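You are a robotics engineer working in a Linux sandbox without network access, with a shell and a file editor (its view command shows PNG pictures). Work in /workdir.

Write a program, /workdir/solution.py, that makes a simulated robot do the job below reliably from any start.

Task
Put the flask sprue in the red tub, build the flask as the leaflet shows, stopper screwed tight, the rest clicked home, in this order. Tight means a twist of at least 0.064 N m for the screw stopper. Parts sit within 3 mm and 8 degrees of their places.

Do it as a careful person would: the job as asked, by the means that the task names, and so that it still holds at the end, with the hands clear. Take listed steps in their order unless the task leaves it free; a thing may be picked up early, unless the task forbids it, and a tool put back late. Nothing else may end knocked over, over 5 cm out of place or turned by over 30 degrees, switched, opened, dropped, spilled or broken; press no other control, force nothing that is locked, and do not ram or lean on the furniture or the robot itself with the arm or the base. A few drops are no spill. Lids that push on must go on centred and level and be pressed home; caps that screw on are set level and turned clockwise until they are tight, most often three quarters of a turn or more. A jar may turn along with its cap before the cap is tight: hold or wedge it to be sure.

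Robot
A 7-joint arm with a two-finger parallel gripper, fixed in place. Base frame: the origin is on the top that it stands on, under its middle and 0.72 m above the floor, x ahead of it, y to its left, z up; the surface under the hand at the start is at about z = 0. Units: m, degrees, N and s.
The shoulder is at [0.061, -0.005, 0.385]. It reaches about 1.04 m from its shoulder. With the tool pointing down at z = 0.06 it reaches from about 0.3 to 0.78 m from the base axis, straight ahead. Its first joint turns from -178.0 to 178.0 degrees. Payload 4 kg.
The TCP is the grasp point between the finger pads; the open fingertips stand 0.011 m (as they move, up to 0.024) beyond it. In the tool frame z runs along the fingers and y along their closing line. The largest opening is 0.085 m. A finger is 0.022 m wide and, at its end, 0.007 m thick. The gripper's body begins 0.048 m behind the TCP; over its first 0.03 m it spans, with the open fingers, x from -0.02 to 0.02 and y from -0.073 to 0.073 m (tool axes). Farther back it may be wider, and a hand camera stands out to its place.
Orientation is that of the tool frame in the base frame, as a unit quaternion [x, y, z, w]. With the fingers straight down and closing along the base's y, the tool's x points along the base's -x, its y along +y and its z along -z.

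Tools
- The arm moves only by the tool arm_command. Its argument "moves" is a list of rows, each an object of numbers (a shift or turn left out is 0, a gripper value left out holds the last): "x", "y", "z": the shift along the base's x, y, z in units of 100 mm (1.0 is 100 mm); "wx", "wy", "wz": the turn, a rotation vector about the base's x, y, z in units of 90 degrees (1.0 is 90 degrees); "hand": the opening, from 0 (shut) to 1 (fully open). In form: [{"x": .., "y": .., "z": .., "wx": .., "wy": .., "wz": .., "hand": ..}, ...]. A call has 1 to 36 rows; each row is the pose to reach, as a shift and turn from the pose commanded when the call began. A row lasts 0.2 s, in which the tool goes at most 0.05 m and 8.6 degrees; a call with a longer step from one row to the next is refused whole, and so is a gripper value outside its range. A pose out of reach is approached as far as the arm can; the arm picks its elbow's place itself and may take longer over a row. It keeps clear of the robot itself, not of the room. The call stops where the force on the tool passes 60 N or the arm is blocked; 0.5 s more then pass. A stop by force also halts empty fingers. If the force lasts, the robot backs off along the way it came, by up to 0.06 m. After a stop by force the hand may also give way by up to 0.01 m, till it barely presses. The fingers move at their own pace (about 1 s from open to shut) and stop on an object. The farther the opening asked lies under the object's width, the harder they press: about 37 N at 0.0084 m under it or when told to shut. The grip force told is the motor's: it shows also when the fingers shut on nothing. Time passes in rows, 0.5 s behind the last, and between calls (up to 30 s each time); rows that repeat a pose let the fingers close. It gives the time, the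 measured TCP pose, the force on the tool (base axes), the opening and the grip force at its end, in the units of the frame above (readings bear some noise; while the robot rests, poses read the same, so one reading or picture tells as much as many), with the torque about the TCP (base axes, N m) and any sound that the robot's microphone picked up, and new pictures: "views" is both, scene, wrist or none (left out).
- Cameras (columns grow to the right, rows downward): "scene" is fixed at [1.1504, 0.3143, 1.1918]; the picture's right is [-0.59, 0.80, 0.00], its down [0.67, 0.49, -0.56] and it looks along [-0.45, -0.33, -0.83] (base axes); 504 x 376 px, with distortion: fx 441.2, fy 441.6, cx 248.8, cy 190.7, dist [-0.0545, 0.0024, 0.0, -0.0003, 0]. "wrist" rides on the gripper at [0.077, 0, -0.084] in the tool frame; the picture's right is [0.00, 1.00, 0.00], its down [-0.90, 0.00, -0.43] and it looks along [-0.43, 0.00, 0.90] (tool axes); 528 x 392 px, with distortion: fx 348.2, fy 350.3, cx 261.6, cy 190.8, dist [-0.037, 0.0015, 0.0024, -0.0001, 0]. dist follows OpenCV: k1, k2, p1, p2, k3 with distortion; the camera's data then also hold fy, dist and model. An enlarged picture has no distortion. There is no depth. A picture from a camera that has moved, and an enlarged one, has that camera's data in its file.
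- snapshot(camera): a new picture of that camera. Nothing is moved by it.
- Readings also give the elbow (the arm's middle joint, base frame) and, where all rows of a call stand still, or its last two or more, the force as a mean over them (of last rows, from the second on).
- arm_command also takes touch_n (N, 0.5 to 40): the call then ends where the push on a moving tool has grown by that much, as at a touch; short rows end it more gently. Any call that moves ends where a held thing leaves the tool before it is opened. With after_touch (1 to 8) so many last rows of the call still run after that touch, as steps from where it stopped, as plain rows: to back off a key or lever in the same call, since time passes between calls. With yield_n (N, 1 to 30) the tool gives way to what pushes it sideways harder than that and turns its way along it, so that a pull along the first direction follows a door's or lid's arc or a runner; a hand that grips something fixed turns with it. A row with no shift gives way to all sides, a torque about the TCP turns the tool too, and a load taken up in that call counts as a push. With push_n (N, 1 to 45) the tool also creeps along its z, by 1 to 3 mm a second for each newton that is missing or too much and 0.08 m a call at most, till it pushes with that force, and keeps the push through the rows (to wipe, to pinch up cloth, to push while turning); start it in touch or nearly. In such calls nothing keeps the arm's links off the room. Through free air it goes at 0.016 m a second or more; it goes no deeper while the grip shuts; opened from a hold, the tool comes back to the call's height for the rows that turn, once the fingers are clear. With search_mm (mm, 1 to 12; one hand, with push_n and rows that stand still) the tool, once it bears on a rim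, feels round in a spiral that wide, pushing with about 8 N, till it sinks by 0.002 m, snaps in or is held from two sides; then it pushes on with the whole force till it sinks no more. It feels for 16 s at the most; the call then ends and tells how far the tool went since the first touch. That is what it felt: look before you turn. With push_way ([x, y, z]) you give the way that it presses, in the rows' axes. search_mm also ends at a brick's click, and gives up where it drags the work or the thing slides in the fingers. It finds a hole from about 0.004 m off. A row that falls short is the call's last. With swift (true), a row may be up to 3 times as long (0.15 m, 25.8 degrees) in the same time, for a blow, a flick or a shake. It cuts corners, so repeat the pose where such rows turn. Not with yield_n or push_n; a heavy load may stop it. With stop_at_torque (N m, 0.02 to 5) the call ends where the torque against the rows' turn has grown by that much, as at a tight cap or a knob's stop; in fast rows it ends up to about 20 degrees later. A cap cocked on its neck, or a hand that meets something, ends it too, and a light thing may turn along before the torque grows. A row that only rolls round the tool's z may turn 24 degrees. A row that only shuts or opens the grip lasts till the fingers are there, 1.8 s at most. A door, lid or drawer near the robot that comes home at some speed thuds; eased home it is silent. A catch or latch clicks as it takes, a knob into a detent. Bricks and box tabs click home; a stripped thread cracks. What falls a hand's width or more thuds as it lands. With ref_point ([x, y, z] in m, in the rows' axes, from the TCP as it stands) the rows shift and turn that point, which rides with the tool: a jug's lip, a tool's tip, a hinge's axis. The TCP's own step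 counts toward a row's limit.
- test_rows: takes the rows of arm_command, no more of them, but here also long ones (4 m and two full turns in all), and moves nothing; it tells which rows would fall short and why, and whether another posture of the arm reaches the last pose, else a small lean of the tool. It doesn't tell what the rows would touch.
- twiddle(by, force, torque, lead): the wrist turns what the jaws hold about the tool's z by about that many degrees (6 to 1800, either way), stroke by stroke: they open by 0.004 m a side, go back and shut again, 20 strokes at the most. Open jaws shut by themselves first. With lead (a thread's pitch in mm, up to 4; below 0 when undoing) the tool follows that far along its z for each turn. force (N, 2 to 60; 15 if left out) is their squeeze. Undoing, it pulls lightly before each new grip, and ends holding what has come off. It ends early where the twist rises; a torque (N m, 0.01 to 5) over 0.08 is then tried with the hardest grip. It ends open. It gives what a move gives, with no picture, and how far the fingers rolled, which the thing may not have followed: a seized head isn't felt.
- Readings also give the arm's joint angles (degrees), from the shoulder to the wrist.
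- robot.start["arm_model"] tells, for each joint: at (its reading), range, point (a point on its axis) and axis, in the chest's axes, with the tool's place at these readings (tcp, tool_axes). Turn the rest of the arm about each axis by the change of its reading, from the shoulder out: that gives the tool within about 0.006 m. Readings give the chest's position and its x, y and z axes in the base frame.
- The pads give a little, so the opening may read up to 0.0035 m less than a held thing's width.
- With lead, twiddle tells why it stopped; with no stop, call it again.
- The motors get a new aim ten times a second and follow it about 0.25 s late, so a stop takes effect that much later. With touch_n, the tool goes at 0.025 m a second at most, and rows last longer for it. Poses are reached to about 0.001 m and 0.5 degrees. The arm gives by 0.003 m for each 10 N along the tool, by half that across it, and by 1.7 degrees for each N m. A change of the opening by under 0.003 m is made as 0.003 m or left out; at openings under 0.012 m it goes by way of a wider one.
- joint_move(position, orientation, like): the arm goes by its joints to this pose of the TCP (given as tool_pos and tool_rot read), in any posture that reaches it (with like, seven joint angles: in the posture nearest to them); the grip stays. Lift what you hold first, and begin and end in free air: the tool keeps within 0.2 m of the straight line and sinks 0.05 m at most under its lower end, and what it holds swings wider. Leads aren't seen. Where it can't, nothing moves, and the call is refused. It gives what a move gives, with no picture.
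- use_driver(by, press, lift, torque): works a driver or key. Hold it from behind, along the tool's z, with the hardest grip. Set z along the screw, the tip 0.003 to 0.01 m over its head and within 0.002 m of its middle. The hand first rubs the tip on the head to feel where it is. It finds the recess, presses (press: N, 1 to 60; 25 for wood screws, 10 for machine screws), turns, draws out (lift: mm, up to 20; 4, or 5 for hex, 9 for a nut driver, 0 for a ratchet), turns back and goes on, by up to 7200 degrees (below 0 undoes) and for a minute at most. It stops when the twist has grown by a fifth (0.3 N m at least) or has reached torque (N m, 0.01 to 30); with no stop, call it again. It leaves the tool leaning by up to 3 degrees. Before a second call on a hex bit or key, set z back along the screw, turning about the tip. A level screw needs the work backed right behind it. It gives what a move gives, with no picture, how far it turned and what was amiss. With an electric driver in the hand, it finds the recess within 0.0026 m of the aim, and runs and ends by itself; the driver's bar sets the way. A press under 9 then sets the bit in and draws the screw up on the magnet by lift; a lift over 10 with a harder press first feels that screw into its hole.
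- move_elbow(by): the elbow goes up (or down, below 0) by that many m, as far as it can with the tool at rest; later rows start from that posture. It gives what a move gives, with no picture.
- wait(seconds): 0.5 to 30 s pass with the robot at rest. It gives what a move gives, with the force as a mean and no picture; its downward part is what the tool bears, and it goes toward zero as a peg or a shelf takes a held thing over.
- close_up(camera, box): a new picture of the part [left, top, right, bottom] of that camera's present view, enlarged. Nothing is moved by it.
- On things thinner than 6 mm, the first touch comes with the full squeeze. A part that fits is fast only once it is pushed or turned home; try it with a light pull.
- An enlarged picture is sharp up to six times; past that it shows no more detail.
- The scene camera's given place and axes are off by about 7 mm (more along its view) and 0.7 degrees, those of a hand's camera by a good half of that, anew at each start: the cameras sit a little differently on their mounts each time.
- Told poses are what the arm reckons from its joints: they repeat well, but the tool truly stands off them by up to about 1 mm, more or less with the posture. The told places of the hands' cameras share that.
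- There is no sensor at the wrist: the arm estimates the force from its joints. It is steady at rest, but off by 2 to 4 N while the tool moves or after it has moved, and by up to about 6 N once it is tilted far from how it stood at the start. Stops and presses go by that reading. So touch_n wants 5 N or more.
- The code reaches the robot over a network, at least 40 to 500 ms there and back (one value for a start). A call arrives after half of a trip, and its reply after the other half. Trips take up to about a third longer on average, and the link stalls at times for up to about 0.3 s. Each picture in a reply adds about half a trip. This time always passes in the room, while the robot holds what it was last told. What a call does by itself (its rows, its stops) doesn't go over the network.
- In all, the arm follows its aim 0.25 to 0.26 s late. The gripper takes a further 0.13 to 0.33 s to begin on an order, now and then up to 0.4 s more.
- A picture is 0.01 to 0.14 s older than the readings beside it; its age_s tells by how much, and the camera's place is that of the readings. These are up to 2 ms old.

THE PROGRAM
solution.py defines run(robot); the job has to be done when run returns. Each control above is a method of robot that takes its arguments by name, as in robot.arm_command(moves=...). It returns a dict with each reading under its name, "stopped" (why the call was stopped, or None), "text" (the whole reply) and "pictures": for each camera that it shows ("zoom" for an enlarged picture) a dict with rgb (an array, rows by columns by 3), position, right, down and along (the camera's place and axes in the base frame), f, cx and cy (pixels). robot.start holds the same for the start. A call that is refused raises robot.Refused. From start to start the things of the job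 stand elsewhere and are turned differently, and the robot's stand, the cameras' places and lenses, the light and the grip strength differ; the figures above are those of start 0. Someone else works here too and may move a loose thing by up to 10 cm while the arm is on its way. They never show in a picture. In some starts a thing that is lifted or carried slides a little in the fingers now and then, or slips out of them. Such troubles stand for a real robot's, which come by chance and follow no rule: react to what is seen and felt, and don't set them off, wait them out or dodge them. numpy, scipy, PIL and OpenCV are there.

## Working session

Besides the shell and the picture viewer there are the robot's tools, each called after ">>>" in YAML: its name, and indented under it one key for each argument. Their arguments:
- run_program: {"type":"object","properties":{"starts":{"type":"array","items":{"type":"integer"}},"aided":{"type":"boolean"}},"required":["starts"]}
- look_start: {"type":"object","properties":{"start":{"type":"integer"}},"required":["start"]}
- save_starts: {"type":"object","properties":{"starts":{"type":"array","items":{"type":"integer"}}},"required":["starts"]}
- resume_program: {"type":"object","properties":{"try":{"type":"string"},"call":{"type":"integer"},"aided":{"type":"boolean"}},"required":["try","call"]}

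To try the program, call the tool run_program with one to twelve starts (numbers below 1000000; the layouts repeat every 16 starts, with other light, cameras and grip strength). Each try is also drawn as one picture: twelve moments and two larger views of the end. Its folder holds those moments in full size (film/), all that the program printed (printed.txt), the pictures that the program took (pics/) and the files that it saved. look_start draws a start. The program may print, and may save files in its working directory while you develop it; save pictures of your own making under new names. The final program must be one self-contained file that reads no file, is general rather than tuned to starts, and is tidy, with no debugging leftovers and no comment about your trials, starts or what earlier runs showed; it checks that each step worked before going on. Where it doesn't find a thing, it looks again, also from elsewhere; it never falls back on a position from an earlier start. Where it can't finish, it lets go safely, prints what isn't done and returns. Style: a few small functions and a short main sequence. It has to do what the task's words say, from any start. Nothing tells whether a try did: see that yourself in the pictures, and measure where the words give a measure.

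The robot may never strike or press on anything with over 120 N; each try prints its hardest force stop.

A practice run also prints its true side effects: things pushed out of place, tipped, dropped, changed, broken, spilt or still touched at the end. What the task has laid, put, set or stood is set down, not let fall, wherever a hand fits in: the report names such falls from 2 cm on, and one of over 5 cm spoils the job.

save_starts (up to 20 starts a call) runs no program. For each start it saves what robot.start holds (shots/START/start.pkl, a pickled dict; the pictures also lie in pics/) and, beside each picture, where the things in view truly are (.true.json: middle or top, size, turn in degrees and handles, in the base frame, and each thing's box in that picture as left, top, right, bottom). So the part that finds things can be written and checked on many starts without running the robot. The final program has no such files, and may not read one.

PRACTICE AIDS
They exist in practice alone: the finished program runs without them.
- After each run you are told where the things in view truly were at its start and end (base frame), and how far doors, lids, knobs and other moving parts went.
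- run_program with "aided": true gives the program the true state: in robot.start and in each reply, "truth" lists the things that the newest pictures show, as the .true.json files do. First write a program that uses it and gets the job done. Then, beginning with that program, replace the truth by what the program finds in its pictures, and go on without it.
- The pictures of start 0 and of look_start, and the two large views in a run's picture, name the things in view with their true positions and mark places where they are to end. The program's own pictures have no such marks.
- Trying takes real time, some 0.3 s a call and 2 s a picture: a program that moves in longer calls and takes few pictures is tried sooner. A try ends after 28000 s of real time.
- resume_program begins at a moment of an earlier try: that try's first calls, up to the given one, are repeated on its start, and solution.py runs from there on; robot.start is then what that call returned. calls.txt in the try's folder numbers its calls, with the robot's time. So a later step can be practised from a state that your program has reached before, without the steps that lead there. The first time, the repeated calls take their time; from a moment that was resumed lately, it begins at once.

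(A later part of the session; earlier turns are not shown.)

View /workdir/runs/077_start233/film.png

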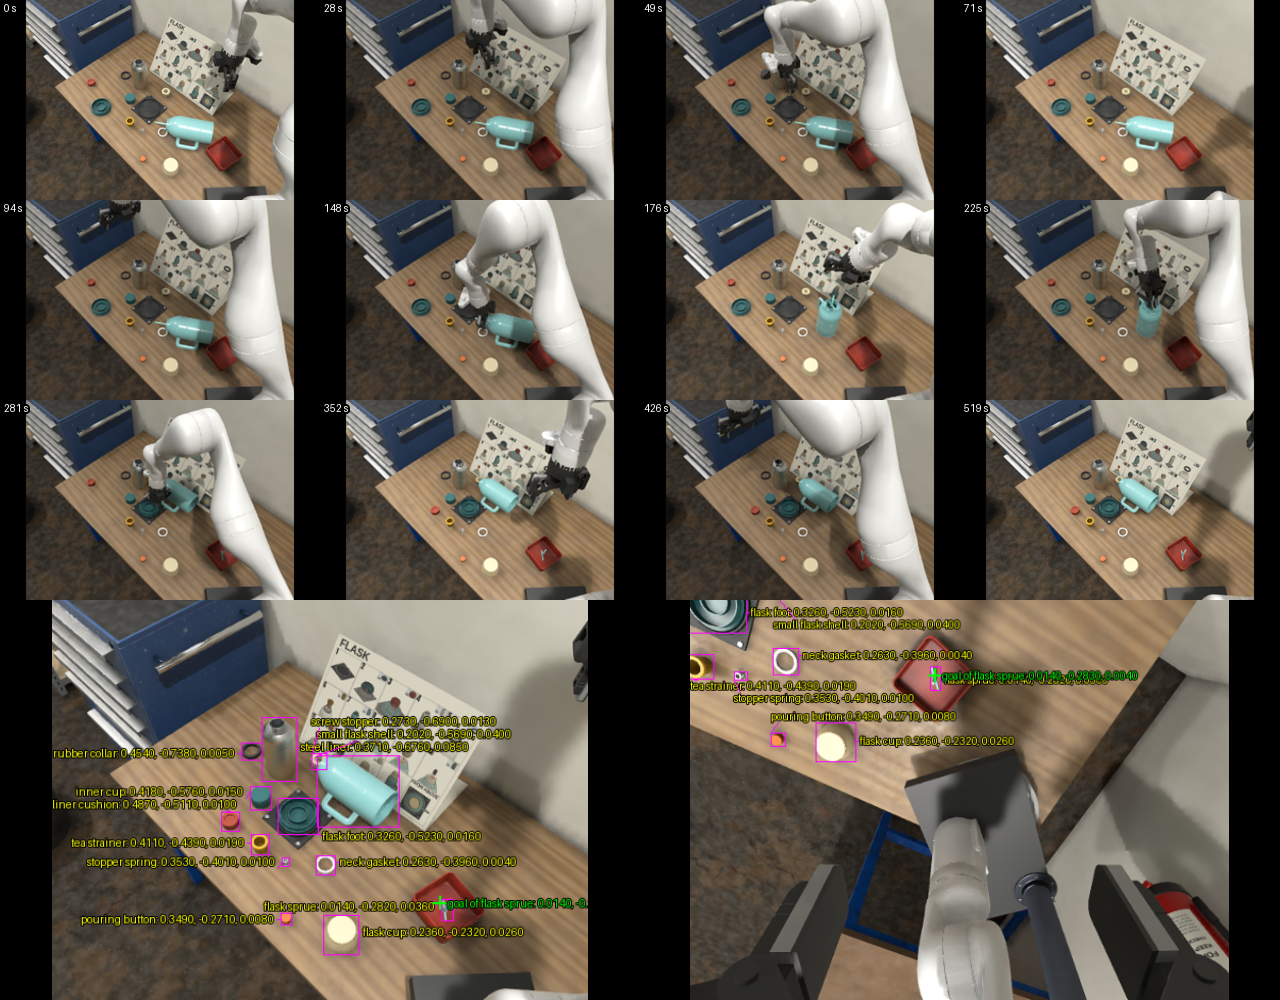

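View /workdir/runs/077_start240/film.png

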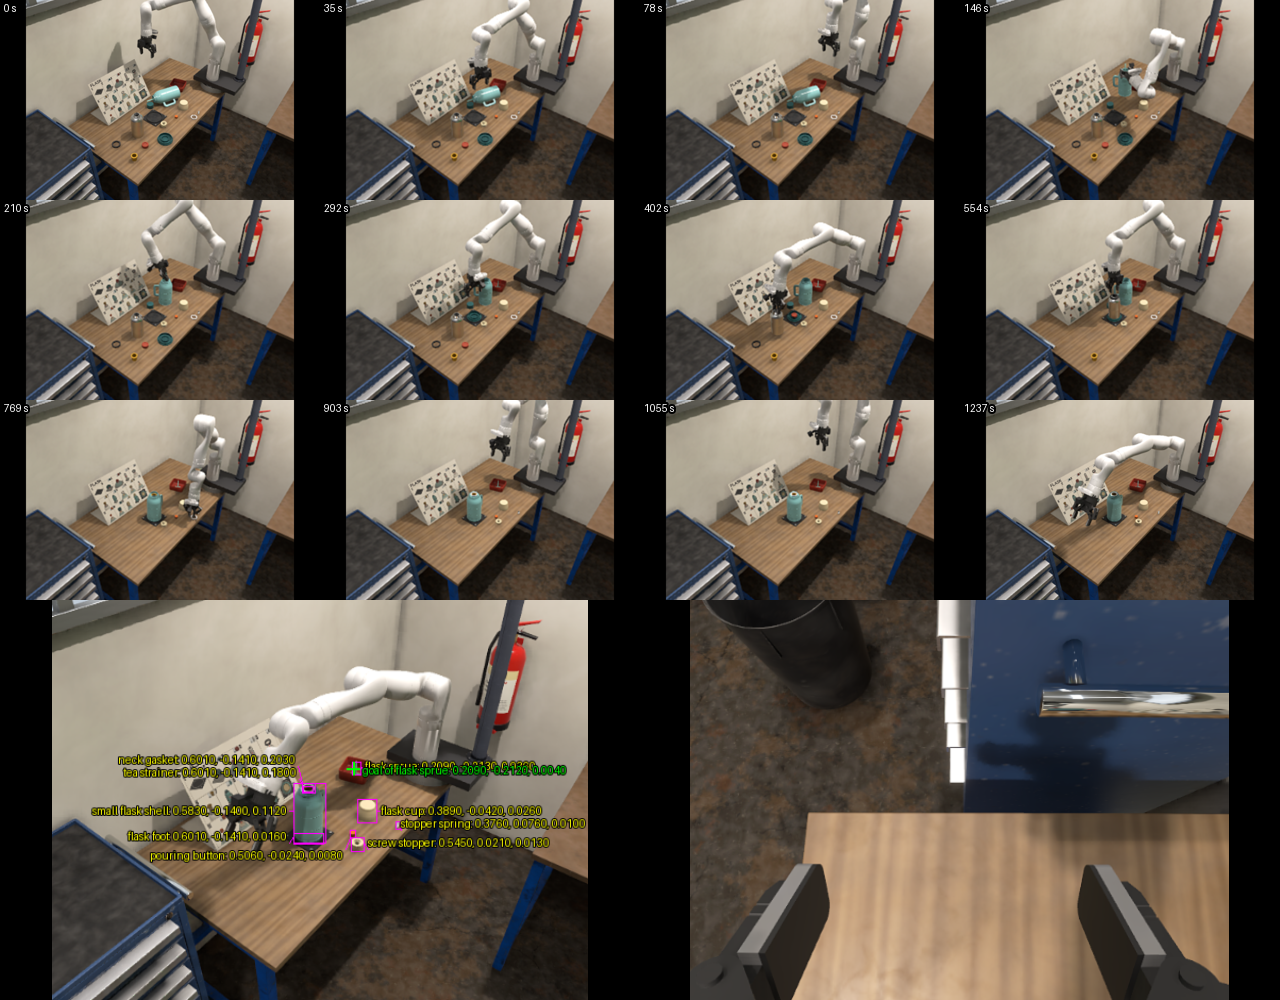

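```bash
cd /workdir && wc -l src/*.py
```

```text
  104 src/00_head.py
  132 src/10_geom.py
   83 src/20_arm.py
  233 src/30_plan.py
  195 src/40_see.py
  193 src/45_find.py
  282 src/50_handle.py
  332 src/60_job.py
 1554 total
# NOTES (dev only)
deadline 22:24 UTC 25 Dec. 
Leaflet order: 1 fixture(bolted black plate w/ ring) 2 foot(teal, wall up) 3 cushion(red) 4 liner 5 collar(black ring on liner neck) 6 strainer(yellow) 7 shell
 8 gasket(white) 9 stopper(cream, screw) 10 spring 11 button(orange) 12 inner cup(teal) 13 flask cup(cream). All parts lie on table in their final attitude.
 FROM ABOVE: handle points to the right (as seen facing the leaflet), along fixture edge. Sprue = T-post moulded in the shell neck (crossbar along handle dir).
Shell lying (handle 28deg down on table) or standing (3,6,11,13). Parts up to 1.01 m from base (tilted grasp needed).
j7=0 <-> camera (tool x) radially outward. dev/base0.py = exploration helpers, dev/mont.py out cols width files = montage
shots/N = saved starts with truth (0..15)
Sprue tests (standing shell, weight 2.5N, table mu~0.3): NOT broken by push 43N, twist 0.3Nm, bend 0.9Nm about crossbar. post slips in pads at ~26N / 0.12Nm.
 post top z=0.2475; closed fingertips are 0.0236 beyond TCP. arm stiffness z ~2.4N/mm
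Profiles mm (r,z): foot base r49 z0-8, wall 41.4-43.2 top20, floor~5, inner ring 21.8-24.2 top14.2 | cushion r20.5 chamf 19@20 dish 13@20,12@17 | liner r39, shoulder flat r27.2@155.3, neck r19 top169 inner 14.8/16.2
 collar 27/19.4 h10 | strainer flange 19.1 z30-36,18.2@37, inner13, body14.4 | spring 6.6/4.2 h20 | inner cup 25, 23.2@30 | gasket 22/16.4 h8 | stopper r21 z11-25 recess 12.4/11.4 floor20 hole7
 button 11, 10@16 | cup 34.6 z0-22, 28.8@50, 27.1@52.  Fixture bolts at +-53.2mm (bright hex tops z~8) -> hand-eye calibration targets (need lateral offsets too).
close_up returns no readings. Real time ~0.25 s per sim s + 2 s/picture. Elbow wanders when rolling the tool in rows; joint_move(like) resets.
runs/076 = survey-only probe (tmp/surv.py)
runs/077 = plain unaided 230..241 (tmp/solution_077.py); used starts now also 148-159,162-220 partly
```

```bash
cd /workdir && cat src/00_head.py src/30_plan.py
```

```text
"""Take the sprue out of the flask's shell, put it in the tub and build the flask on its fixture."""
import contextlib
import itertools
import re
from dataclasses import dataclass

import cv2
import numpy as np
from scipy.optimize import least_squares
from scipy.spatial.transform import Rotation


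class Trouble(Exception):
    """A step did not work."""


# ---------------------------------------------------------------- the parts

# Ranges of brightness, redness and blueness, counted from those of the table.
COLOURS = {
    "wood": [(-0.9, 0.45), (-0.07, 0.08), (-0.11, 0.08)],
    "red": [(-1.6, 0.2), (0.33, 0.9), (-0.06, 0.25)],
    "orange": [(-0.6, 0.6), (0.12, 0.5), (-0.5, -0.02)],
    "yellow": [(-2.2, 0.8), (-0.15, 0.14), (-1.6, -0.22)],
    "teal": [(-1.0, 0.55), (-0.9, -0.27), (0.1, 0.35)],
    "mint": [(-0.1, 0.9), (-0.7, -0.27), (0.1, 0.35)],
    "white": [(0.3, 1.2), (-0.25, -0.08), (-0.02, 0.3)],
    "paper": [(-0.5, 0.8), (-0.22, -0.09), (0.04, 0.25)],
    "black": [(-2.5, -0.15), (-0.24, -0.08), (0.1, 0.3)],
    "steel": [(-2.5, 1.2), (-0.25, -0.1), (0.12, 0.3)],
}


@dataclass
class Part:
    """A turned part. Its section is in mm; entry, release and seat count from the table, all else from its underside."""
    colour: str
    section: list
    width: float            # across the place where it is gripped
    tip: float              # height of the fingertips in that grip
    entry: float = 0.0      # where it first meets the flask
    seat: float = 0.0       # where it is home
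    release: float = 0.0    # where it is let go, if the fingers cannot follow it home
    aside: float = 0.0      # from its axis to the grip, if it is taken by its wall
    play: float = 0.014     # how much wider the hand opens round it
    snap: float = 0.0       # the push that clicks it home
    press: float = None     # the opening at which the fingertips bear on its top
    rests: tuple = (0,)     # the tilts in which it can come to rest after a fall
    leans: tuple = (45, 55, 35, 90, 105, 120)   # the angles from its axis at which the hand may take it when it lies
    rolls: tuple = (0,)                         # and how far round that axis from straight above
    skews: tuple = (20, 40, 60, 90)             # how far askew it may be grabbed when it lies, just to move it
    yaws: tuple = tuple(range(0, 360, 15))      # the ways round that the hand may take it when it stands

    def __post_init__(self):
        self.section = np.array(self.section) / 1000
        self.radius, self.height = self.section.max(axis=0)
        self.shoulder = self.section[self.section[:, 0] == self.radius, 1].max()
        self.sharp = 0.07 if self.height > 0.18 else 0.12
        self.release, self.opening = self.release or self.seat, min(self.width + self.play, 0.085)


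PARTS = {
    "sprue": Part("mint", [(0, 0), (3.7, 0), (3.7, 63), (0, 63)], width=0.008, tip=0.0205, rests=(90,),
                  leans=(90, 75, 105, 60, 120, 45, 135), skews=(20, 40)),
    "foot": Part("teal", [(0, 0), (49, 0), (49, 8), (43.2, 8), (43.2, 20), (41.4, 20), (41.4, 4), (24.2, 4),
                          (24.2, 14.2), (21.8, 14.2), (21.8, 4), (0, 4)],
                 width=0.0042, tip=0.0097, entry=0.013, seat=0.006, aside=0.0422, play=0.01),
    "cushion": Part("red", [(0, 3), (12, 3), (13, 0), (19, 0), (20.5, 1.5), (20.5, 18.5), (19, 20), (13, 20), (12, 17), (0, 17)],
                    width=0.041, tip=0.006, entry=0.0205, seat=0.010, release=0.0145, press=0.022, rests=(0, 90)),
    "liner": Part("steel", [(0, 0), (39, 0), (39, 131), (37, 141), (33, 149), (27.2, 155.3), (19, 155.3), (19, 169),
                            (16.2, 169), (14.8, 167.5), (14.8, 156), (36, 130), (36, 10), (0, 10)],
                  width=0.038, tip=0.157, entry=0.031, seat=0.0225, rests=(0, 90),
                  leans=(80, 85, 90, 75), rolls=(0, 20, 40, 52), skews=(0,)),
    "collar": Part("black", [(19.4, 0), (27, 0), (27, 10), (19.4, 10)],
                   width=0.0105, tip=0.002, entry=0.1915, seat=0.178, release=0.1895, aside=0.0217, play=0.01, press=0.042),
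    "strainer": Part("yellow", [(0, 0), (14.4, 0), (14.4, 30), (19.1, 30), (19.1, 36), (18.2, 37), (13, 37), (13, 2), (0, 2)],
                     width=0.038, tip=0.023, entry=0.1915, seat=0.1615, release=0.166, press=0.022, rests=(0, 81, 180)),
    "shell": Part("mint", [(45, 0), (48, 0), (48, 138), (46.3, 150), (43.2, 160), (39, 170), (34.4, 178.5), (31, 178.5),
                           (31, 185), (29.5, 186.5), (25.5, 186.5), (25.5, 195), (24.2, 195), (22.3, 192.5), (22.3, 185.5),
                           (20.6, 185), (20.6, 179), (31, 174), (45, 138)],
                  width=0.0515, tip=0.1875, entry=0.199, seat=0.014, snap=26.0, press=0.042, rests=(0, 90),
                  leans=(80, 85, 90, 75), rolls=(0, 20, 40, 52), skews=(),
                  yaws=(60, 75, 90, 105, 120, 240, 255, 270, 285, 300)),
    "gasket": Part("white", [(16.4, 0), (22, 0), (22, 8), (16.4, 8)],
                   width=0.0092, tip=0.0013, entry=0.209, seat=0.199, release=0.2077, aside=0.0174, play=0.008,
                   snap=30.0, press=0.021),
    "stopper": Part("white", [(0, 0), (16, 0), (16, 11), (21, 11), (21, 25), (12.4, 25), (11.4, 24), (11.4, 20), (7, 20),
                              (7, 10), (0, 10)],
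                    width=0.042, tip=0.006, entry=0.209, seat=0.2005, release=0.2065, rests=(0, 90, 180)),
    "spring": Part("steel", [(4.2, 0), (6.6, 0), (6.6, 20), (4.2, 20)],
                   width=0.013, tip=0.009, entry=0.226, seat=0.211, release=0.2165, rests=(0, 90)),
    "button": Part("orange", [(0, 11), (7.3, 11), (7.3, 0), (11, 0), (11, 15), (10, 16), (0, 16)],
                   width=0.022, tip=0.007, entry=0.231, seat=0.220, snap=15.0, press=0.0, rests=(0, 90, 180)),
    "inner cup": Part("teal", [(0, 28), (22.7, 28), (22.7, 0), (25, 0), (25, 28.2), (23.2, 30), (0, 30)],
                      width=0.050, tip=0.004, entry=0.236, seat=0.209, press=0.0, rests=(0, 90, 180),
                      rolls=(0, 20), skews=(20, 40)),
    "cup": Part("white", [(0, 50), (26.6, 50), (26.6, 38), (32.4, 22), (32.4, 0), (34.6, 0), (34.6, 22), (28.8, 38), (28.8, 50),
                          (27.1, 52), (0, 52)],
                width=0.069, tip=0.004, entry=0.239, seat=0.194, release=0.195, snap=15.0, press=0.0, rests=(0, 102, 180),
                rolls=(0, 20), skews=()),
}
ORDER = list(PARTS)[1:]


# ---------------------------------------------------------------- room to move

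ENOUGH = 0.005
STAND = [(0.06, 0.0, 0.055, 0.42), (-0.07, 0.165, 0.04, 2.0), (0.0, 0.0, 0.125, 0.06)]
PLATE_MIDDLE, PLATE_HALF = np.array([0.01, 0.042, 0.0]), np.array([0.111, 0.173, 0.103])


def columns(name, thing):
    """Upright cylinders (x, y, radius, top) that cover the thing."""
    if name == "leaflet":
        spots = [(-0.019 - back, b, 0.022, min(0.028 + 2 * back, 0.27))
                 for back in [*np.linspace(0, 0.121, 11), 0.15, 0.17] for b in np.linspace(-0.193, 0.193, 17)]
    elif name == "wall":
        spots = [(-0.045, b, 0.04, 2.0) for b in np.linspace(-0.9, 0.9, 61)]
    elif name == "tub":
        spots = [(a, b, 0.013, 0.046) for a in np.linspace(-0.047, 0.047, 7) for b in np.linspace(-0.047, 0.047, 7)]
    elif name == "fixture":
        spots = [(a, b, 0.012, 0.0105 if min(abs(a), abs(b)) > 0.05 else 0.006)
                 for a in np.linspace(-0.055, 0.055, 8) for b in np.linspace(-0.055, 0.055, 8)] + [(0, 0, 0.056, 0.013)]
    elif name == "shell" and thing.lying:
        spots = ([(a, b, 0.025, 0.097) for a in np.linspace(0.018, 0.135, 7) for b in (-0.024, 0.024)]
                 + [(0.15, 0, 0.042, 0.09), (0.172, 0, 0.03, 0.078)]
                 + [(a, 0, 0.007, 0.053) for a in np.linspace(0.2, 0.245, 6)]
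                 + [(a, b, 0.015, 0.04) for a in np.linspace(0.055, 0.13, 5) for b in (-0.066, 0.066)])
    elif thing.lying:
        part = PARTS[name]
        spots = [(a, 0, part.radius, 2 * part.radius) for a in np.linspace(0.1, 0.9, 5) * part.height]
    elif name == "shell":
        spots = [(0, 0, 0.049, 0.17), (0, 0, 0.038, 0.187), (0, 0, 0.03, 0.195), (0, 0, 0.006, 0.248),
                 (0.06, 0, 0.012, 0.143), (0.078, 0, 0.012, 0.143)]
    elif name == "foot":
        spots = ([(0, 0, 0.049, 0.008), (0, 0, 0.0242, 0.0142)]
                 + [(*0.0423 * heading(angle)[:2], 0.002, 0.02) for angle in range(0, 360, 12)])
    elif name == "liner":
        spots = [(0, 0, 0.039, 0.156), (0, 0, 0.02, 0.169)]
    else:
        spots = [(0, 0, PARTS[name].radius, PARTS[name].height)]
    ahead, left, base = heading(thing.yaw), heading(thing.yaw + 90), thing.at[2] * thing.upright
    return [(*(thing.at + a * ahead + b * left)[:2], radius, base + top) for a, b, radius, top in spots]


def obstacles(things, but=()):
    return np.array(STAND + [c for name, thing in things.items() if name not in but for c in columns(name, thing)])


def hand_balls(opening):
    """Balls (x, y, z, radius) in the tool frame that cover the fingers, the gripper, the cameras and the wrist."""
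    tip, half = fingertip(opening), opening / 2
    finger = [(half + 0.006, tip - back, 0.0065) for back in (0.006, 0.016, 0.027)]
    finger += [(half + 0.017, tip - 0.047, 0.012), (0.034 + 0.62 * half, -0.052, 0.013), (0.048 + 0.25 * half, -0.075, 0.013)]
    balls = [(x, side * y, z, radius) for y, z, radius in finger for x in (-0.006, 0.006) for side in (-1, 1)]
    balls += [(0, y, -0.07, 0.021) for y in (-0.018, 0.018)] + [(0.06, y, -0.148, 0.026) for y in (-0.022, 0.022)]
    balls += [(-0.044, 0, -0.102, 0.02), (0.084, 0, -0.095, 0.02), (0, 0, -0.125, 0.04)]
    return np.array(balls + [(0, 0, z, 0.045) for z in (-0.17, -0.215, -0.26, -0.31)])


def gap(balls, blocks):
    """The least distance from the balls to the cylinders and to the plate of the robot's stand."""
    across = np.hypot(balls[:, None, 0] - blocks[:, 0], balls[:, None, 1] - blocks[:, 1]) - blocks[:, 2]
    plate = (np.abs(balls[:, :3] - PLATE_MIDDLE) - PLATE_HALF).max(axis=1)
    return (np.c_[np.maximum(across, balls[:, None, 2] - blocks[:, 3]), plate] - balls[:, 3:]).min()


def room(position, axes, opening, blocks):
    """How far hand and arm stay from the obstacles, and all but the fingers from the table."""
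    elbow, wrist = stance(posture(position, axes))[2:]
    balls = hand_balls(opening)
    balls[:, :3] = position + balls[:, :3] @ axes.T
    links = np.vstack([np.linspace(wrist, elbow, 6), np.linspace(elbow, SHOULDER + UPPER_ARM * UP, 8)])
    balls = np.vstack([balls, np.c_[links, np.full(len(links), 0.048)]])
    return min(gap(balls, blocks), (balls[12:, 2] - balls[12:, 3]).min())


def climb(position, axes, height):
    """Poses straight up to this height, drawn in where the arm is too short, as far as the wrist can follow."""
    levels = np.linspace(position[2], height, int(abs(height - position[2]) / 0.035) + 2)
    poses = [(within_reach(np.r_[position[:2], z], axes), axes) for z in levels]
    return poses[:1] + list(itertools.takewhile(lambda pose: supple(*pose), poses[1:]))


def chord(start, end, height):
    """Postures in short legs from one to the other, with the tool on a straight line at this height as far as the arm allows."""
    def miss(arm, wrist, aim):
        return (stance(np.r_[arm[:2], 0.0, arm[2], wrist])[0] - SHOULDER - aim) * [1, 1, 3]

    postures = legs(start, end, 45)
    first, last = (stance(joints)[0] - SHOULDER for joints in (start, end))
    for joints, aim, swing in zip(postures, *(np.linspace(*pair, len(postures))
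                                              for pair in ((first, last), (bearing(first), bearing(last))))):
        out = max(np.hypot(*aim[:2]), min(np.hypot(*first[:2]), np.hypot(*last[:2]), 0.35))
        aim = out * heading(swing) + max(aim[2], height - SHOULDER[2]) * UP
        low, high = np.array([-175.0, min(start[1], end[1], 0.0), 10.0]), np.array([175.0, 120.0, 138.0])
        joints[[0, 1, 3]] = least_squares(miss, np.clip(joints[[0, 1, 3]], low, high), bounds=(low, high), args=(joints[4:], aim),
                                          x_scale=100.0, xtol=1e-3).x
    return postures


def travel(arm, position, axes, blocks, opening=None):
    """Rise, swing over everything and come down at the pose."""
    widest, load = max(arm.opening, opening or 0.0), load_balls(arm.holding, arm.hold)

    def clearance(at, turned):
        balls = np.c_[at + load[:, :3] @ turned.T, load[:, 3]]
        return min((balls[:, 2] - balls[:, 3]).min(), gap(balls, blocks), room(at, turned, widest, blocks), 0.02)

    best = -np.inf
    for height in np.arange(min(max(arm.position[2], position[2]), 0.55), 0.6, 0.02):
        ways = climb(arm.position, arm.axes, height), climb(position, axes, height)[::-1]
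        ends = posture(*ways[0][-1], arm.joints), posture(*ways[1][0])
        over = [ends[0], *chord(*ends, height), ends[1]]
        least = min(clearance(*stance(joints)[:2]) for leg in zip(over[1:-2], over[2:-1]) for joints in np.linspace(*leg, 10))
        if least > best + 0.002:
            best, (up, down), postures = least, ways, over
        if best > 0.0175:
            break
    if best < min(clearance(*up[-1]), 0.0) - 0.002:
        raise Trouble("there is no free way for the arm")
    if not (arm.follow(up[1:]) and all(map(arm.swing, postures)) and arm.follow(down, None if arm.holding else opening)):
        raise Trouble(f"the arm was stopped on its way: {arm.stopped}")


def load_balls(name, hold):
    """Balls in the tool frame that cover what the hand holds."""
    if name not in ORDER:
        return np.array([[0.0, 0.0, 0.01, 0.035 if name else 0.015]])
    part = PARTS[name]
    balls = [(*hold.point(height), part.radius) for height in np.linspace(part.radius, max(part.radius, part.tip), 4)]
    return np.array(balls + ([(*hold.point(0.09), 0.088)] if name == "shell" else []))


def grip_pose(part, thing, yaw, lean, span=None):
    """Where the tool stands when it holds the part. Yaw and lean count in the part's own axes, turned over if it is upside down.

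    With a span they count in the base frame, for a grab round the middle of a lying part that is so wide between the fingers.
    """
    axes, side, tip = attitude(yaw, lean), 1.0 if lean >= 0 else -1.0, part.tip
    beyond, middle = np.interp(abs(lean), [0, 45, 65, 80], [-0.011, -0.001, 0.004, 0.013]), thing.point(part.height / 2)
    if span:
        thing, tip = Thing(middle * [1, 1, 0]), max(middle[2] - min(part.radius - 0.002, 0.02), 0.002)
    elif not thing.upright:
        if not thing.lying:
            thing, tip = Thing(thing.point(part.height)), part.height - part.shoulder - 0.005
        deepest = max(part.radius - 0.002, 0.6 * part.radius + 0.002)
        short = max(beyond + 0.022 * max(-axes[2, 2], 0.0) - deepest, 0.0)
        beyond, tip = beyond - short, max(tip + 1.4 * short * axes[2, 2], 0.002)
    position = tip * UP + side * beyond * heading(yaw) + axes @ [side * 0.011, part.aside, -fingertip(part.width)]
    return thing.at + thing.axes @ position, thing.axes @ axes


def opening_for(part, span=None):
    return min((span or part.width) + part.play, 0.085)


def ease(pose, opening, blocks):
    """The room round the hand, as far as it matters, less a little for a twisted wrist."""
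    if not reachable(*pose):
        return -1.0
    return min(room(*pose, opening, blocks), 0.018) - 1e-5 * np.abs(posture(*pose)[4::2]).sum()


def vantage(spot, distance, blocks, yaws=range(0, 360, 30)):
    """The easiest and most upright pose from which the open fingers point at the spot from this far."""
    attitudes = [attitude(yaw, lean) for lean in (0, 20, -20, 40, -40, 60) for yaw in yaws]
    return max(((spot - distance * axes[:, 2], axes) for axes in attitudes),
               key=lambda pose: ease(pose, 0.085, blocks) - 0.01 * pose[1][2, 2])


def best_grip(part, places, blocks, lean=0, roll=0):
    """The easiest grip with this lean that suits all these places, as (ease, yaw, lean)."""
    yaws = [bearing(-places[0].axes[2]) + 180 * (lean < 0) + by for by in {roll, -roll}] if places[0].lying else part.yaws
    return max((min(ease(grip_pose(part, place, yaw, lean), part.opening, blocks) for place in places), yaw, lean) for yaw in yaws)


def best_grab(part, thing, blocks, skew):
    """The easiest grab round the middle of a lying part with the fingers so far askew, as (ease, yaw, lean, span)."""
    spans = {yaw: 2 * max(extent(part, thing.axes, heading(yaw + by)) for by in (90, -90))
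             for yaw in thing.yaw + np.array([skew, -skew, 180 + skew, 180 - skew])}
    return max((ease(grip_pose(part, thing, yaw, lean, span), opening_for(part, span), blocks) - 1e-5 * abs(lean), yaw, lean, span)
               for yaw, span in spans.items() for lean in range(-60, 61, 15))


def grips(name, thing, blocks):
    """The grips that leave room for the hand: the roomy ones with the best lean first, the grabs after them."""
    part = PARTS[name]
    leans = part.leans if thing.lying else range(0, 66, 10) if thing.upright else (45, 55, 35, 20, 10, 0)
    found = [grip for roll, size in itertools.product(part.rolls if thing.lying else [0], leans)
             for grip in sorted((best_grip(part, [thing], blocks, lean, roll) for lean in {size, -size}), reverse=True)]
    found += [best_grab(part, thing, blocks, skew) for skew in part.skews if thing.lying]
    return sorted((grip for grip in found if grip[0] > 0.001), key=lambda grip: -min(grip[0], ENOUGH))


def best_turn(part, hold, spot, blocks):
    """The easiest way to have the held part stand at this spot, as (ease, place).

    A part that is not held by its top can only be put on its side or its head, such that the hand can take it again.
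    """
    def free(place):
        least = ease(carrying(hold, place), part.opening, blocks)
        if least > 0 and not place.upright:
            balls = np.array([(*place.point(share * part.height), part.radius) for share in (0.1, 0.3, 0.5, 0.7, 0.9)])
            least = min(least, gap(balls, blocks), max(best_grip(part, [place], blocks, by * part.leans[0])[0] for by in (1, -1)))
        return least, place

    across, aside, along = hold.axes[:, 2]
    if abs(aside) < 0.1 and (np.linalg.norm(hold.point(part.tip)) < 0.04 if part.height > 0.1 else along < -0.3):
        axes = np.eye(3)
    elif along > 0.9:
        axes = turn([1, 0, 0], 180)
    else:
        axes = attitude(0, np.degrees(np.arctan(along / across)) if abs(across) > 0.2 else 0) @ hold.axes
    return max((free(resting(part, spot, turn(UP, yaw) @ axes)) for yaw in range(0, 360, 15)), key=lambda pair: pair[0])


def free_place(name, hold, table, blocks, near):
    """A roomy place on the table, near these points, where the held part can be set down and taken again; or None."""
    part, grid = PARTS[name], level_grid((-0.7, -0.75), (0.8, 0.75), cell=0.015).reshape(-1, 3)
    out = np.linalg.norm((grid - SHOULDER)[:, :2], axis=1)
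    spots = np.array([spot for spot in grid[(out > 0.3) & (out < (0.66 if name == "shell" else 0.73))]
                      if inside(table, spot) > part.radius + 0.03])
    wide = blocks[:, 2] + 0.03 * (blocks[:, 3] > 0.08) + 0.04 * (name == "shell") * (blocks[:, 3] > 0.03)
    gaps = (np.linalg.norm(spots[:, None, :2] - blocks[:, :2], axis=2) - wide).min(axis=1) - part.radius
    far = np.linalg.norm((spots - SHOULDER)[:, :2], axis=1) > 0.66
    merit = np.minimum(gaps, 0.035) - 0.02 * sum(np.linalg.norm(spots - point, axis=1) for point in near) - 0.02 * far
    best, spots = (0.0, None), spots[[index for index in np.argsort(-merit) if gaps[index] > 0.008]]
    while len(spots) and best[0] < 1.4 * ENOUGH:
        free, place = best_turn(part, hold, spots[0], blocks)
        if place.upright:
            free = min(free, best_grip(part, [place], blocks)[0] - ENOUGH / 2)
        best = (free, place) if free > best[0] + 0.001 else best
        spots = spots[np.linalg.norm(spots - spots[0], axis=1) > np.clip(-free, 0.01, 0.04)]
    return best[1]
```

```bash
cd /workdir && cat src/50_handle.py
```

```text
# ---------------------------------------------------------------- handling parts

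class Bench:
    """What is known of the table, at whose middle the fixed camera looks: where the things are and which parts are built in."""

    def __init__(self, robot):
        position, along = (np.array(robot.start["pictures"]["scene"][key]) for key in ("position", "along"))
        self.middle = position - along * position[2] / along[2]
        self.table = hull(self.middle + 0.12 * ROUND)
        self.things, self.built, self.may_lie = {}, [], {"shell", "sprue"}
        self.surveyed, self.sprue = False, "fast"

    def loose(self):
        return ["sprue"] * (self.sprue == "loose") + [name for name in ORDER if name not in self.built]

    def require(self, *names):
        for name in names:
            if name not in self.things:
                raise Trouble(f"the {name} was not found")

    def handle_yaw(self):
        """The leaflet shows the handle towards the fixture's edge that is on the reader's right."""
        edge = self.things["fixture"].yaw
        return edge + 90 * round((self.things["leaflet"].yaw + 90 - edge) / 90)

    def wall(self):
        """The wall runs along the table's edge behind the leaflet."""
        foot, yaw = self.things["leaflet"].at, self.handle_yaw() - 90
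        behind = ((foot[:2] - self.table[:, 0]) @ heading(yaw)[:2]).max()
        return Thing(foot - np.clip(behind, 0.19, 0.26) * heading(yaw), yaw)

    def obstacles_for(self, name, but):
        """The obstacles, with the flask as high as it will be when this part's turn comes."""
        flask = Thing(self.things["fixture"].at + 0.014 * UP, self.handle_yaw())
        index = list(PARTS).index(name)
        return np.vstack([obstacles(self.things, but), columns("foot" if index < 4 else "liner" if index < 7 else "shell", flask)])


def draw_in(arm, bench):
    """Bring the hand over the table and stand the upper arm upright, from where the arm can take any posture."""
    arm.move(np.r_[arm.position[:2], 0.42])
    swing = bearing(bench.middle - SHOULDER)
    twist = (arm.joints[0] + arm.joints[2] - swing) / 2
    arm.swing(np.array([swing + twist, 0.0, twist, 105.0, 0.0, 75.0, arm.joints[6]]))


def survey(arm, bench):
    """Look over the whole table for the things, from more places if one is missing."""
    things, views = bench.things, []
    for count in range(1, 19):
        travel(arm, *next_station(bench.table, views, obstacles(things)), obstacles(things), 0.085)
        views.append(arm.look())
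        if count > 2 and "fixture" not in things:
            with contextlib.suppress(Trouble):
                things.update({name: calibrate(arm, thing)
                               for name, thing in find_fittings(views, bench.table, ["fixture"]).items()})
        views = [view.remount(arm.mount) for view in views]
        if not bench.surveyed:
            bench.table = find_table(views, bench.middle, things.get("fixture"))
        if count in (10, 14, 18):
            things.update(find_fittings(views, bench.table, ["tub", "leaflet"]))
            if all(name in things for name in FITTINGS):
                things["wall"] = bench.wall()
                if find_loose(arm, bench, views, bench.may_lie if count < 18 else PARTS):
                    break
    bench.require(*FITTINGS)
    bench.surveyed = True


def find_loose(arm, bench, views, fallen):
    """Find the loose parts anew; true if all are there.

    One in doubt gets a close look, and its next likeliest place if it fails that.
    """
    things = bench.things
    seen = [sighting for name in bench.loose() for sighting in sightings(views, bench.table, name, name in fallen)]
    for name in bench.loose():
        things.pop(name, None)
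    while scores := enter(seen, things):
        seen = [(score, name, thing, eye) for score, name, thing, eye in seen
                if name not in scores or np.linalg.norm(thing.at - things[name].at) > 0.02 + PARTS[name].height]
        if scores.pop("shell", None) and things["shell"].upright:
            things["shell"] = Thing(things["shell"].at, find_handle(views, things["shell"])[0])
        for name in [name for name in scores if scores[name] < 0.8 or name in fallen]:
            try:
                look_for(arm, bench, name)
            except Trouble:
                del things[name]
    return all(name in things for name in bench.loose())


def look_for(arm, bench, name):
    """Find the part again near where it was and see how it rests: in a wide picture, then in a close one."""
    part, things = PARTS[name], bench.things
    if not things[name].upright:
        bench.may_lie.add(name)
    travel(arm, *vantage(things[name].point(part.height / 2), 0.17 + part.height / 2, obstacles(things)), obstacles(things), 0.085)
    for size, least in ((1.0, 0.4), (max(2 * part.radius, part.height) + 0.05, 0.65)):
        spot, others = things[name].point(part.height / 2), {other: things[other] for other in things if other != name}
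        view = arm.look(spot, size)
        raised = [twisted(thing, 0.0, *shifts(level * (view.origin - spot) / view.origin[2])) for level in (0.012, 0.025)
                  for thing in (things[name], Thing(spot * [1, 1, 0])) if perched(bench, name)]
        seen = sightings([view], hull(spot + 0.07 * ROUND), name, name in bench.may_lie, [things[name], *raised])
        if not enter(seen, others, least) or inside(bench.table, others[name].at) < -0.06:
            raise Trouble(f"the {name} is not where it was")
        things[name] = others[name]
    if perched(bench, name):
        measure_perch(arm, bench, name, view)


def perched(bench, name):
    """Whether the part lies on the fixture or on the foot."""
    part, things = PARTS[name], bench.things
    flat = np.array([spot for other in FLAT if other in things and other != name for spot in columns(other, things[other])])
    return (np.linalg.norm(flat[:, :2] - things[name].point(part.height / 2)[:2], axis=1) < flat[:, 2] + 0.7 * part.radius).any()


def measure_perch(arm, bench, name, first):
    """Find the height and the tilt of a part that has landed on something, with a second view from the other side."""
    part, thing, blocks = PARTS[name], bench.things[name], obstacles(bench.things)
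    spot, yaw = thing.point(part.height / 2), yaw_and_lean(arm.axes)[0]
    travel(arm, *vantage(spot, 0.17, blocks, yaw + np.arange(120, 241, 30)), blocks, 0.085)
    views = [first, arm.look(spot, max(2 * part.radius, part.height) + 0.05)]
    for by in (0.012, 0.004, 0.002):
        thing = fit(views, part.section, thing, shifts(*(by * np.eye(3))))[0]
        thing = fit(views, part.section, thing, shifts(by / 2 * UP) + turns([25 * by, 0, 0], [0, 25 * by, 0]))[0]
    bench.things[name] = thing


def locate(arm, name, thing, within=0.01):
    """Where the part is exactly, from a close look at where it should be."""
    part = PARTS[name]
    view = arm.look(thing.point(part.tip), 2 * part.radius + 0.04)
    found, sharp = fit([view], part.section, thing, on_table(part, thing, within))
    if sharp < part.sharp or np.linalg.norm(found.point(part.tip) - thing.point(part.tip)) > 1.3 * within:
        raise Trouble(f"the {name} is not where it was")
    return found


def check_grip(arm):
    if not arm.gripping():
        raise Trouble(f"the {arm.holding} is not held")


def pick_up(arm, bench, name, yaw, lean, span=None):
    part, things, grip = PARTS[name], bench.things, (yaw, lean, span)
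    position, axes = grip_pose(part, things[name], *grip)
    way = np.cross(axes[:, 1], heading(yaw_and_lean(axes)[0]))
    above = (max(0.04, part.height - part.tip + 0.015) if things[name].upright
             else max(0.065, 2.2 * part.radius * bool(span))) * way
    bench.may_lie.add(name)
    travel(arm, position + above, axes, obstacles(things), opening_for(part, span))
    things[name] = locate(arm, name, things[name])
    position, axes = grip_pose(part, things[name], *grip)
    arm.settle(position + above - 0.005 * way, axes)
    arm.move(position, axes, step=0.005, touch_n=9)
    if (arm.position - position) @ way > 0.002:
        raise Trouble(f"the fingers met something on their way to the {name}")
    if things[name].upright:
        things[name] = locate(arm, name, things[name], within=0.004)
    arm.move(*grip_pose(part, things[name], *grip))
    arm.grip(max((min(part.width, part.height) if span else part.width) - (0.009 if part.height > 0.1 else 0.005), 0.0))
    arm.holding, arm.hold = name, things.pop(name).seen_from(arm.position, arm.axes)
    arm.hold.at[1] -= arm.hold.point(part.height / 2 if span else part.tip)[1] + part.aside
    arm.rise(0.03, step=0.008)
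    check_grip(arm)
    if not span and abs(arm.opening - part.width) > 0.005:
        raise Trouble(f"the {name} is not held right")


def measure_hold(arm):
    """See whether the part has slid down in the fingers."""
    part, thing = PARTS[arm.holding], arm.hold.carried_to(arm.position, arm.axes)
    view = arm.look(thing.point(part.tip), 2 * part.radius + 0.03)
    (_, unmoved), (found, sharp) = (fit([view], part.section, thing, shifts(by * UP, *(0.0012 * arm.axes.T[:2])))
                                    for by in (0.0005, 0.007))
    if sharp > max(part.sharp, 1.4 * unmoved):
        arm.hold.at += arm.axes[2] * min(found.at[2] - thing.at[2], 0.0)


def measure_droop(arm):
    """See how far a long part that was lifted by its end has sagged in the fingers, with a slight sag as the likeliest."""
    part, view = PARTS[arm.holding], arm.look()
    slides = np.array(shifts(*(arm.axes @ [x, 0, z] for x, z in itertools.product(np.linspace(-0.004, 0.004, 5), repeat=2))))

    def sagged(by):
        hold = twisted(arm.hold, part.tip + 0.004, *turns([0, np.radians(by) * np.sign(arm.hold.axes[0, 2]), 0]))
        scores = edge_scores(view, part.section, hold.carried_to(arm.position, arm.axes), slides, 2.0)
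        return scores.max() - 0.003 * abs(by - 7), hold

    arm.hold = max(map(sagged, range(-2, 35, 3)), key=lambda pair: pair[0])[1]


def underside(arm):
    """The height of the held part's underside, whichever way up it is."""
    held = arm.hold.carried_to(arm.position, arm.axes)
    return held.at[2] - (0.0 if held.upright else resting(PARTS[arm.holding], np.zeros(3), held.axes).at[2])


def lower(arm, height):
    """Lower the held part until it bears on something, or is a little under this height."""
    arm.rise(min(height - 0.003 - underside(arm), 0.0), step=0.004, touch_n=6)


def let_go(arm, bench):
    name, place = arm.holding, arm.hold.carried_to(arm.position, arm.axes)
    arm.grip(max(PARTS[name].opening, opening_for(PARTS[name], arm.opening - 0.004)))
    bench.things[name], arm.holding = Thing(place.at, place.yaw), None
    arm.rise(0.05, step=0.015)


def put_down(arm, bench, place):
    """Set the held part on the table. One that hangs askew in the fingers meets it early, with its edge."""
    name = arm.holding
    position, axes = carrying(arm.hold, place)
    travel(arm, position + 0.035 * UP, axes, obstacles(bench.things))
    check_grip(arm)
    if place.upright and abs(arm.hold.axes[2, 2]) < 0.3:
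        measure_droop(arm)
        position, axes = carrying(arm.hold, place)
        arm.move(position + 0.025 * UP, axes, step=0.01)
    lower(arm, -0.012)
    if underside(arm) > 0.005 + 0.25 * PARTS[name].radius:
        raise Trouble(f"something is in the way of the {name}")
    let_go(arm, bench)
    bench.things[name] = place
    look_for(arm, bench, name)


def make_room(arm, bench, name, spared=()):
    """Move the parts that keep the hand from this one, but not those spared; returns the grips that are then free."""
    things = bench.things

    def grips_without(*names):
        return grips(name, things[name], obstacles(things, but=[name, *names]))

    while not grips_without():
        near = {other: np.linalg.norm(things[other].at - things[name].point(PARTS[name].tip)) for other in bench.loose()
                if other in things and other not in (name, *spared)}
        near = [other for other in sorted(near, key=near.get) if near[other] < 0.3]
        if not grips_without(*near):
            raise Trouble(f"the hand cannot get at the {name}")
        spared = (*spared, max(near, key=lambda other: len(grips_without(other))))
        stage(arm, bench, spared[-1], (*spared, name))
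    return grips_without()


def stage(arm, bench, name, spared=()):
    """Set the part down where the hand can take it from above; elsewhere than now if it is in the way of those spared."""
    part, things = PARTS[name], bench.things
    for _, *grip in make_room(arm, bench, name, spared):
        hold = things[name].seen_from(*grip_pose(part, things[name], *grip))
        blocks = bench.obstacles_for(name, but=[] if spared else [name])
        place = free_place(name, hold, bench.table, blocks, near=[things[name].at, things["fixture"].at])
        if place:
            pick_up(arm, bench, name, *grip)
            return put_down(arm, bench, place)
    raise Trouble(f"there is no free place for the {name}")


def clear_fixture(arm, bench):
    """Move the parts that the hand could not get at beside the finished flask."""
    for index, name in enumerate(bench.loose()):
        if name in bench.things:
            thing, blocks = bench.things[name], bench.obstacles_for(name, but=bench.loose()[:index + 1])
            near = np.linalg.norm(thing.at - bench.things["fixture"].at) < 0.1 + PARTS[name].radius
            if near and PARTS[name].height > 0.04 or not any(grip[0] > 0.6 * ENOUGH for grip in grips(name, thing, blocks)):
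                stage(arm, bench, name)


def fetch(arm, bench, name, *goal):
    """Take the part from straight above, with a grip that also suits the goal, if there is one."""
    for _ in range(5):
        if name == "shell" and bench.things[name].upright:
            measure_shell(arm, bench, PARTS[name].height)
        free, *grip = best_grip(PARTS[name], [bench.things[name], *goal], obstacles(bench.things, but=[name]))
        if free > 0.6 * ENOUGH and bench.things[name].upright:
            return pick_up(arm, bench, name, *grip)
        stage(arm, bench, name)
    raise Trouble(f"the hand cannot get at the {name}")
```

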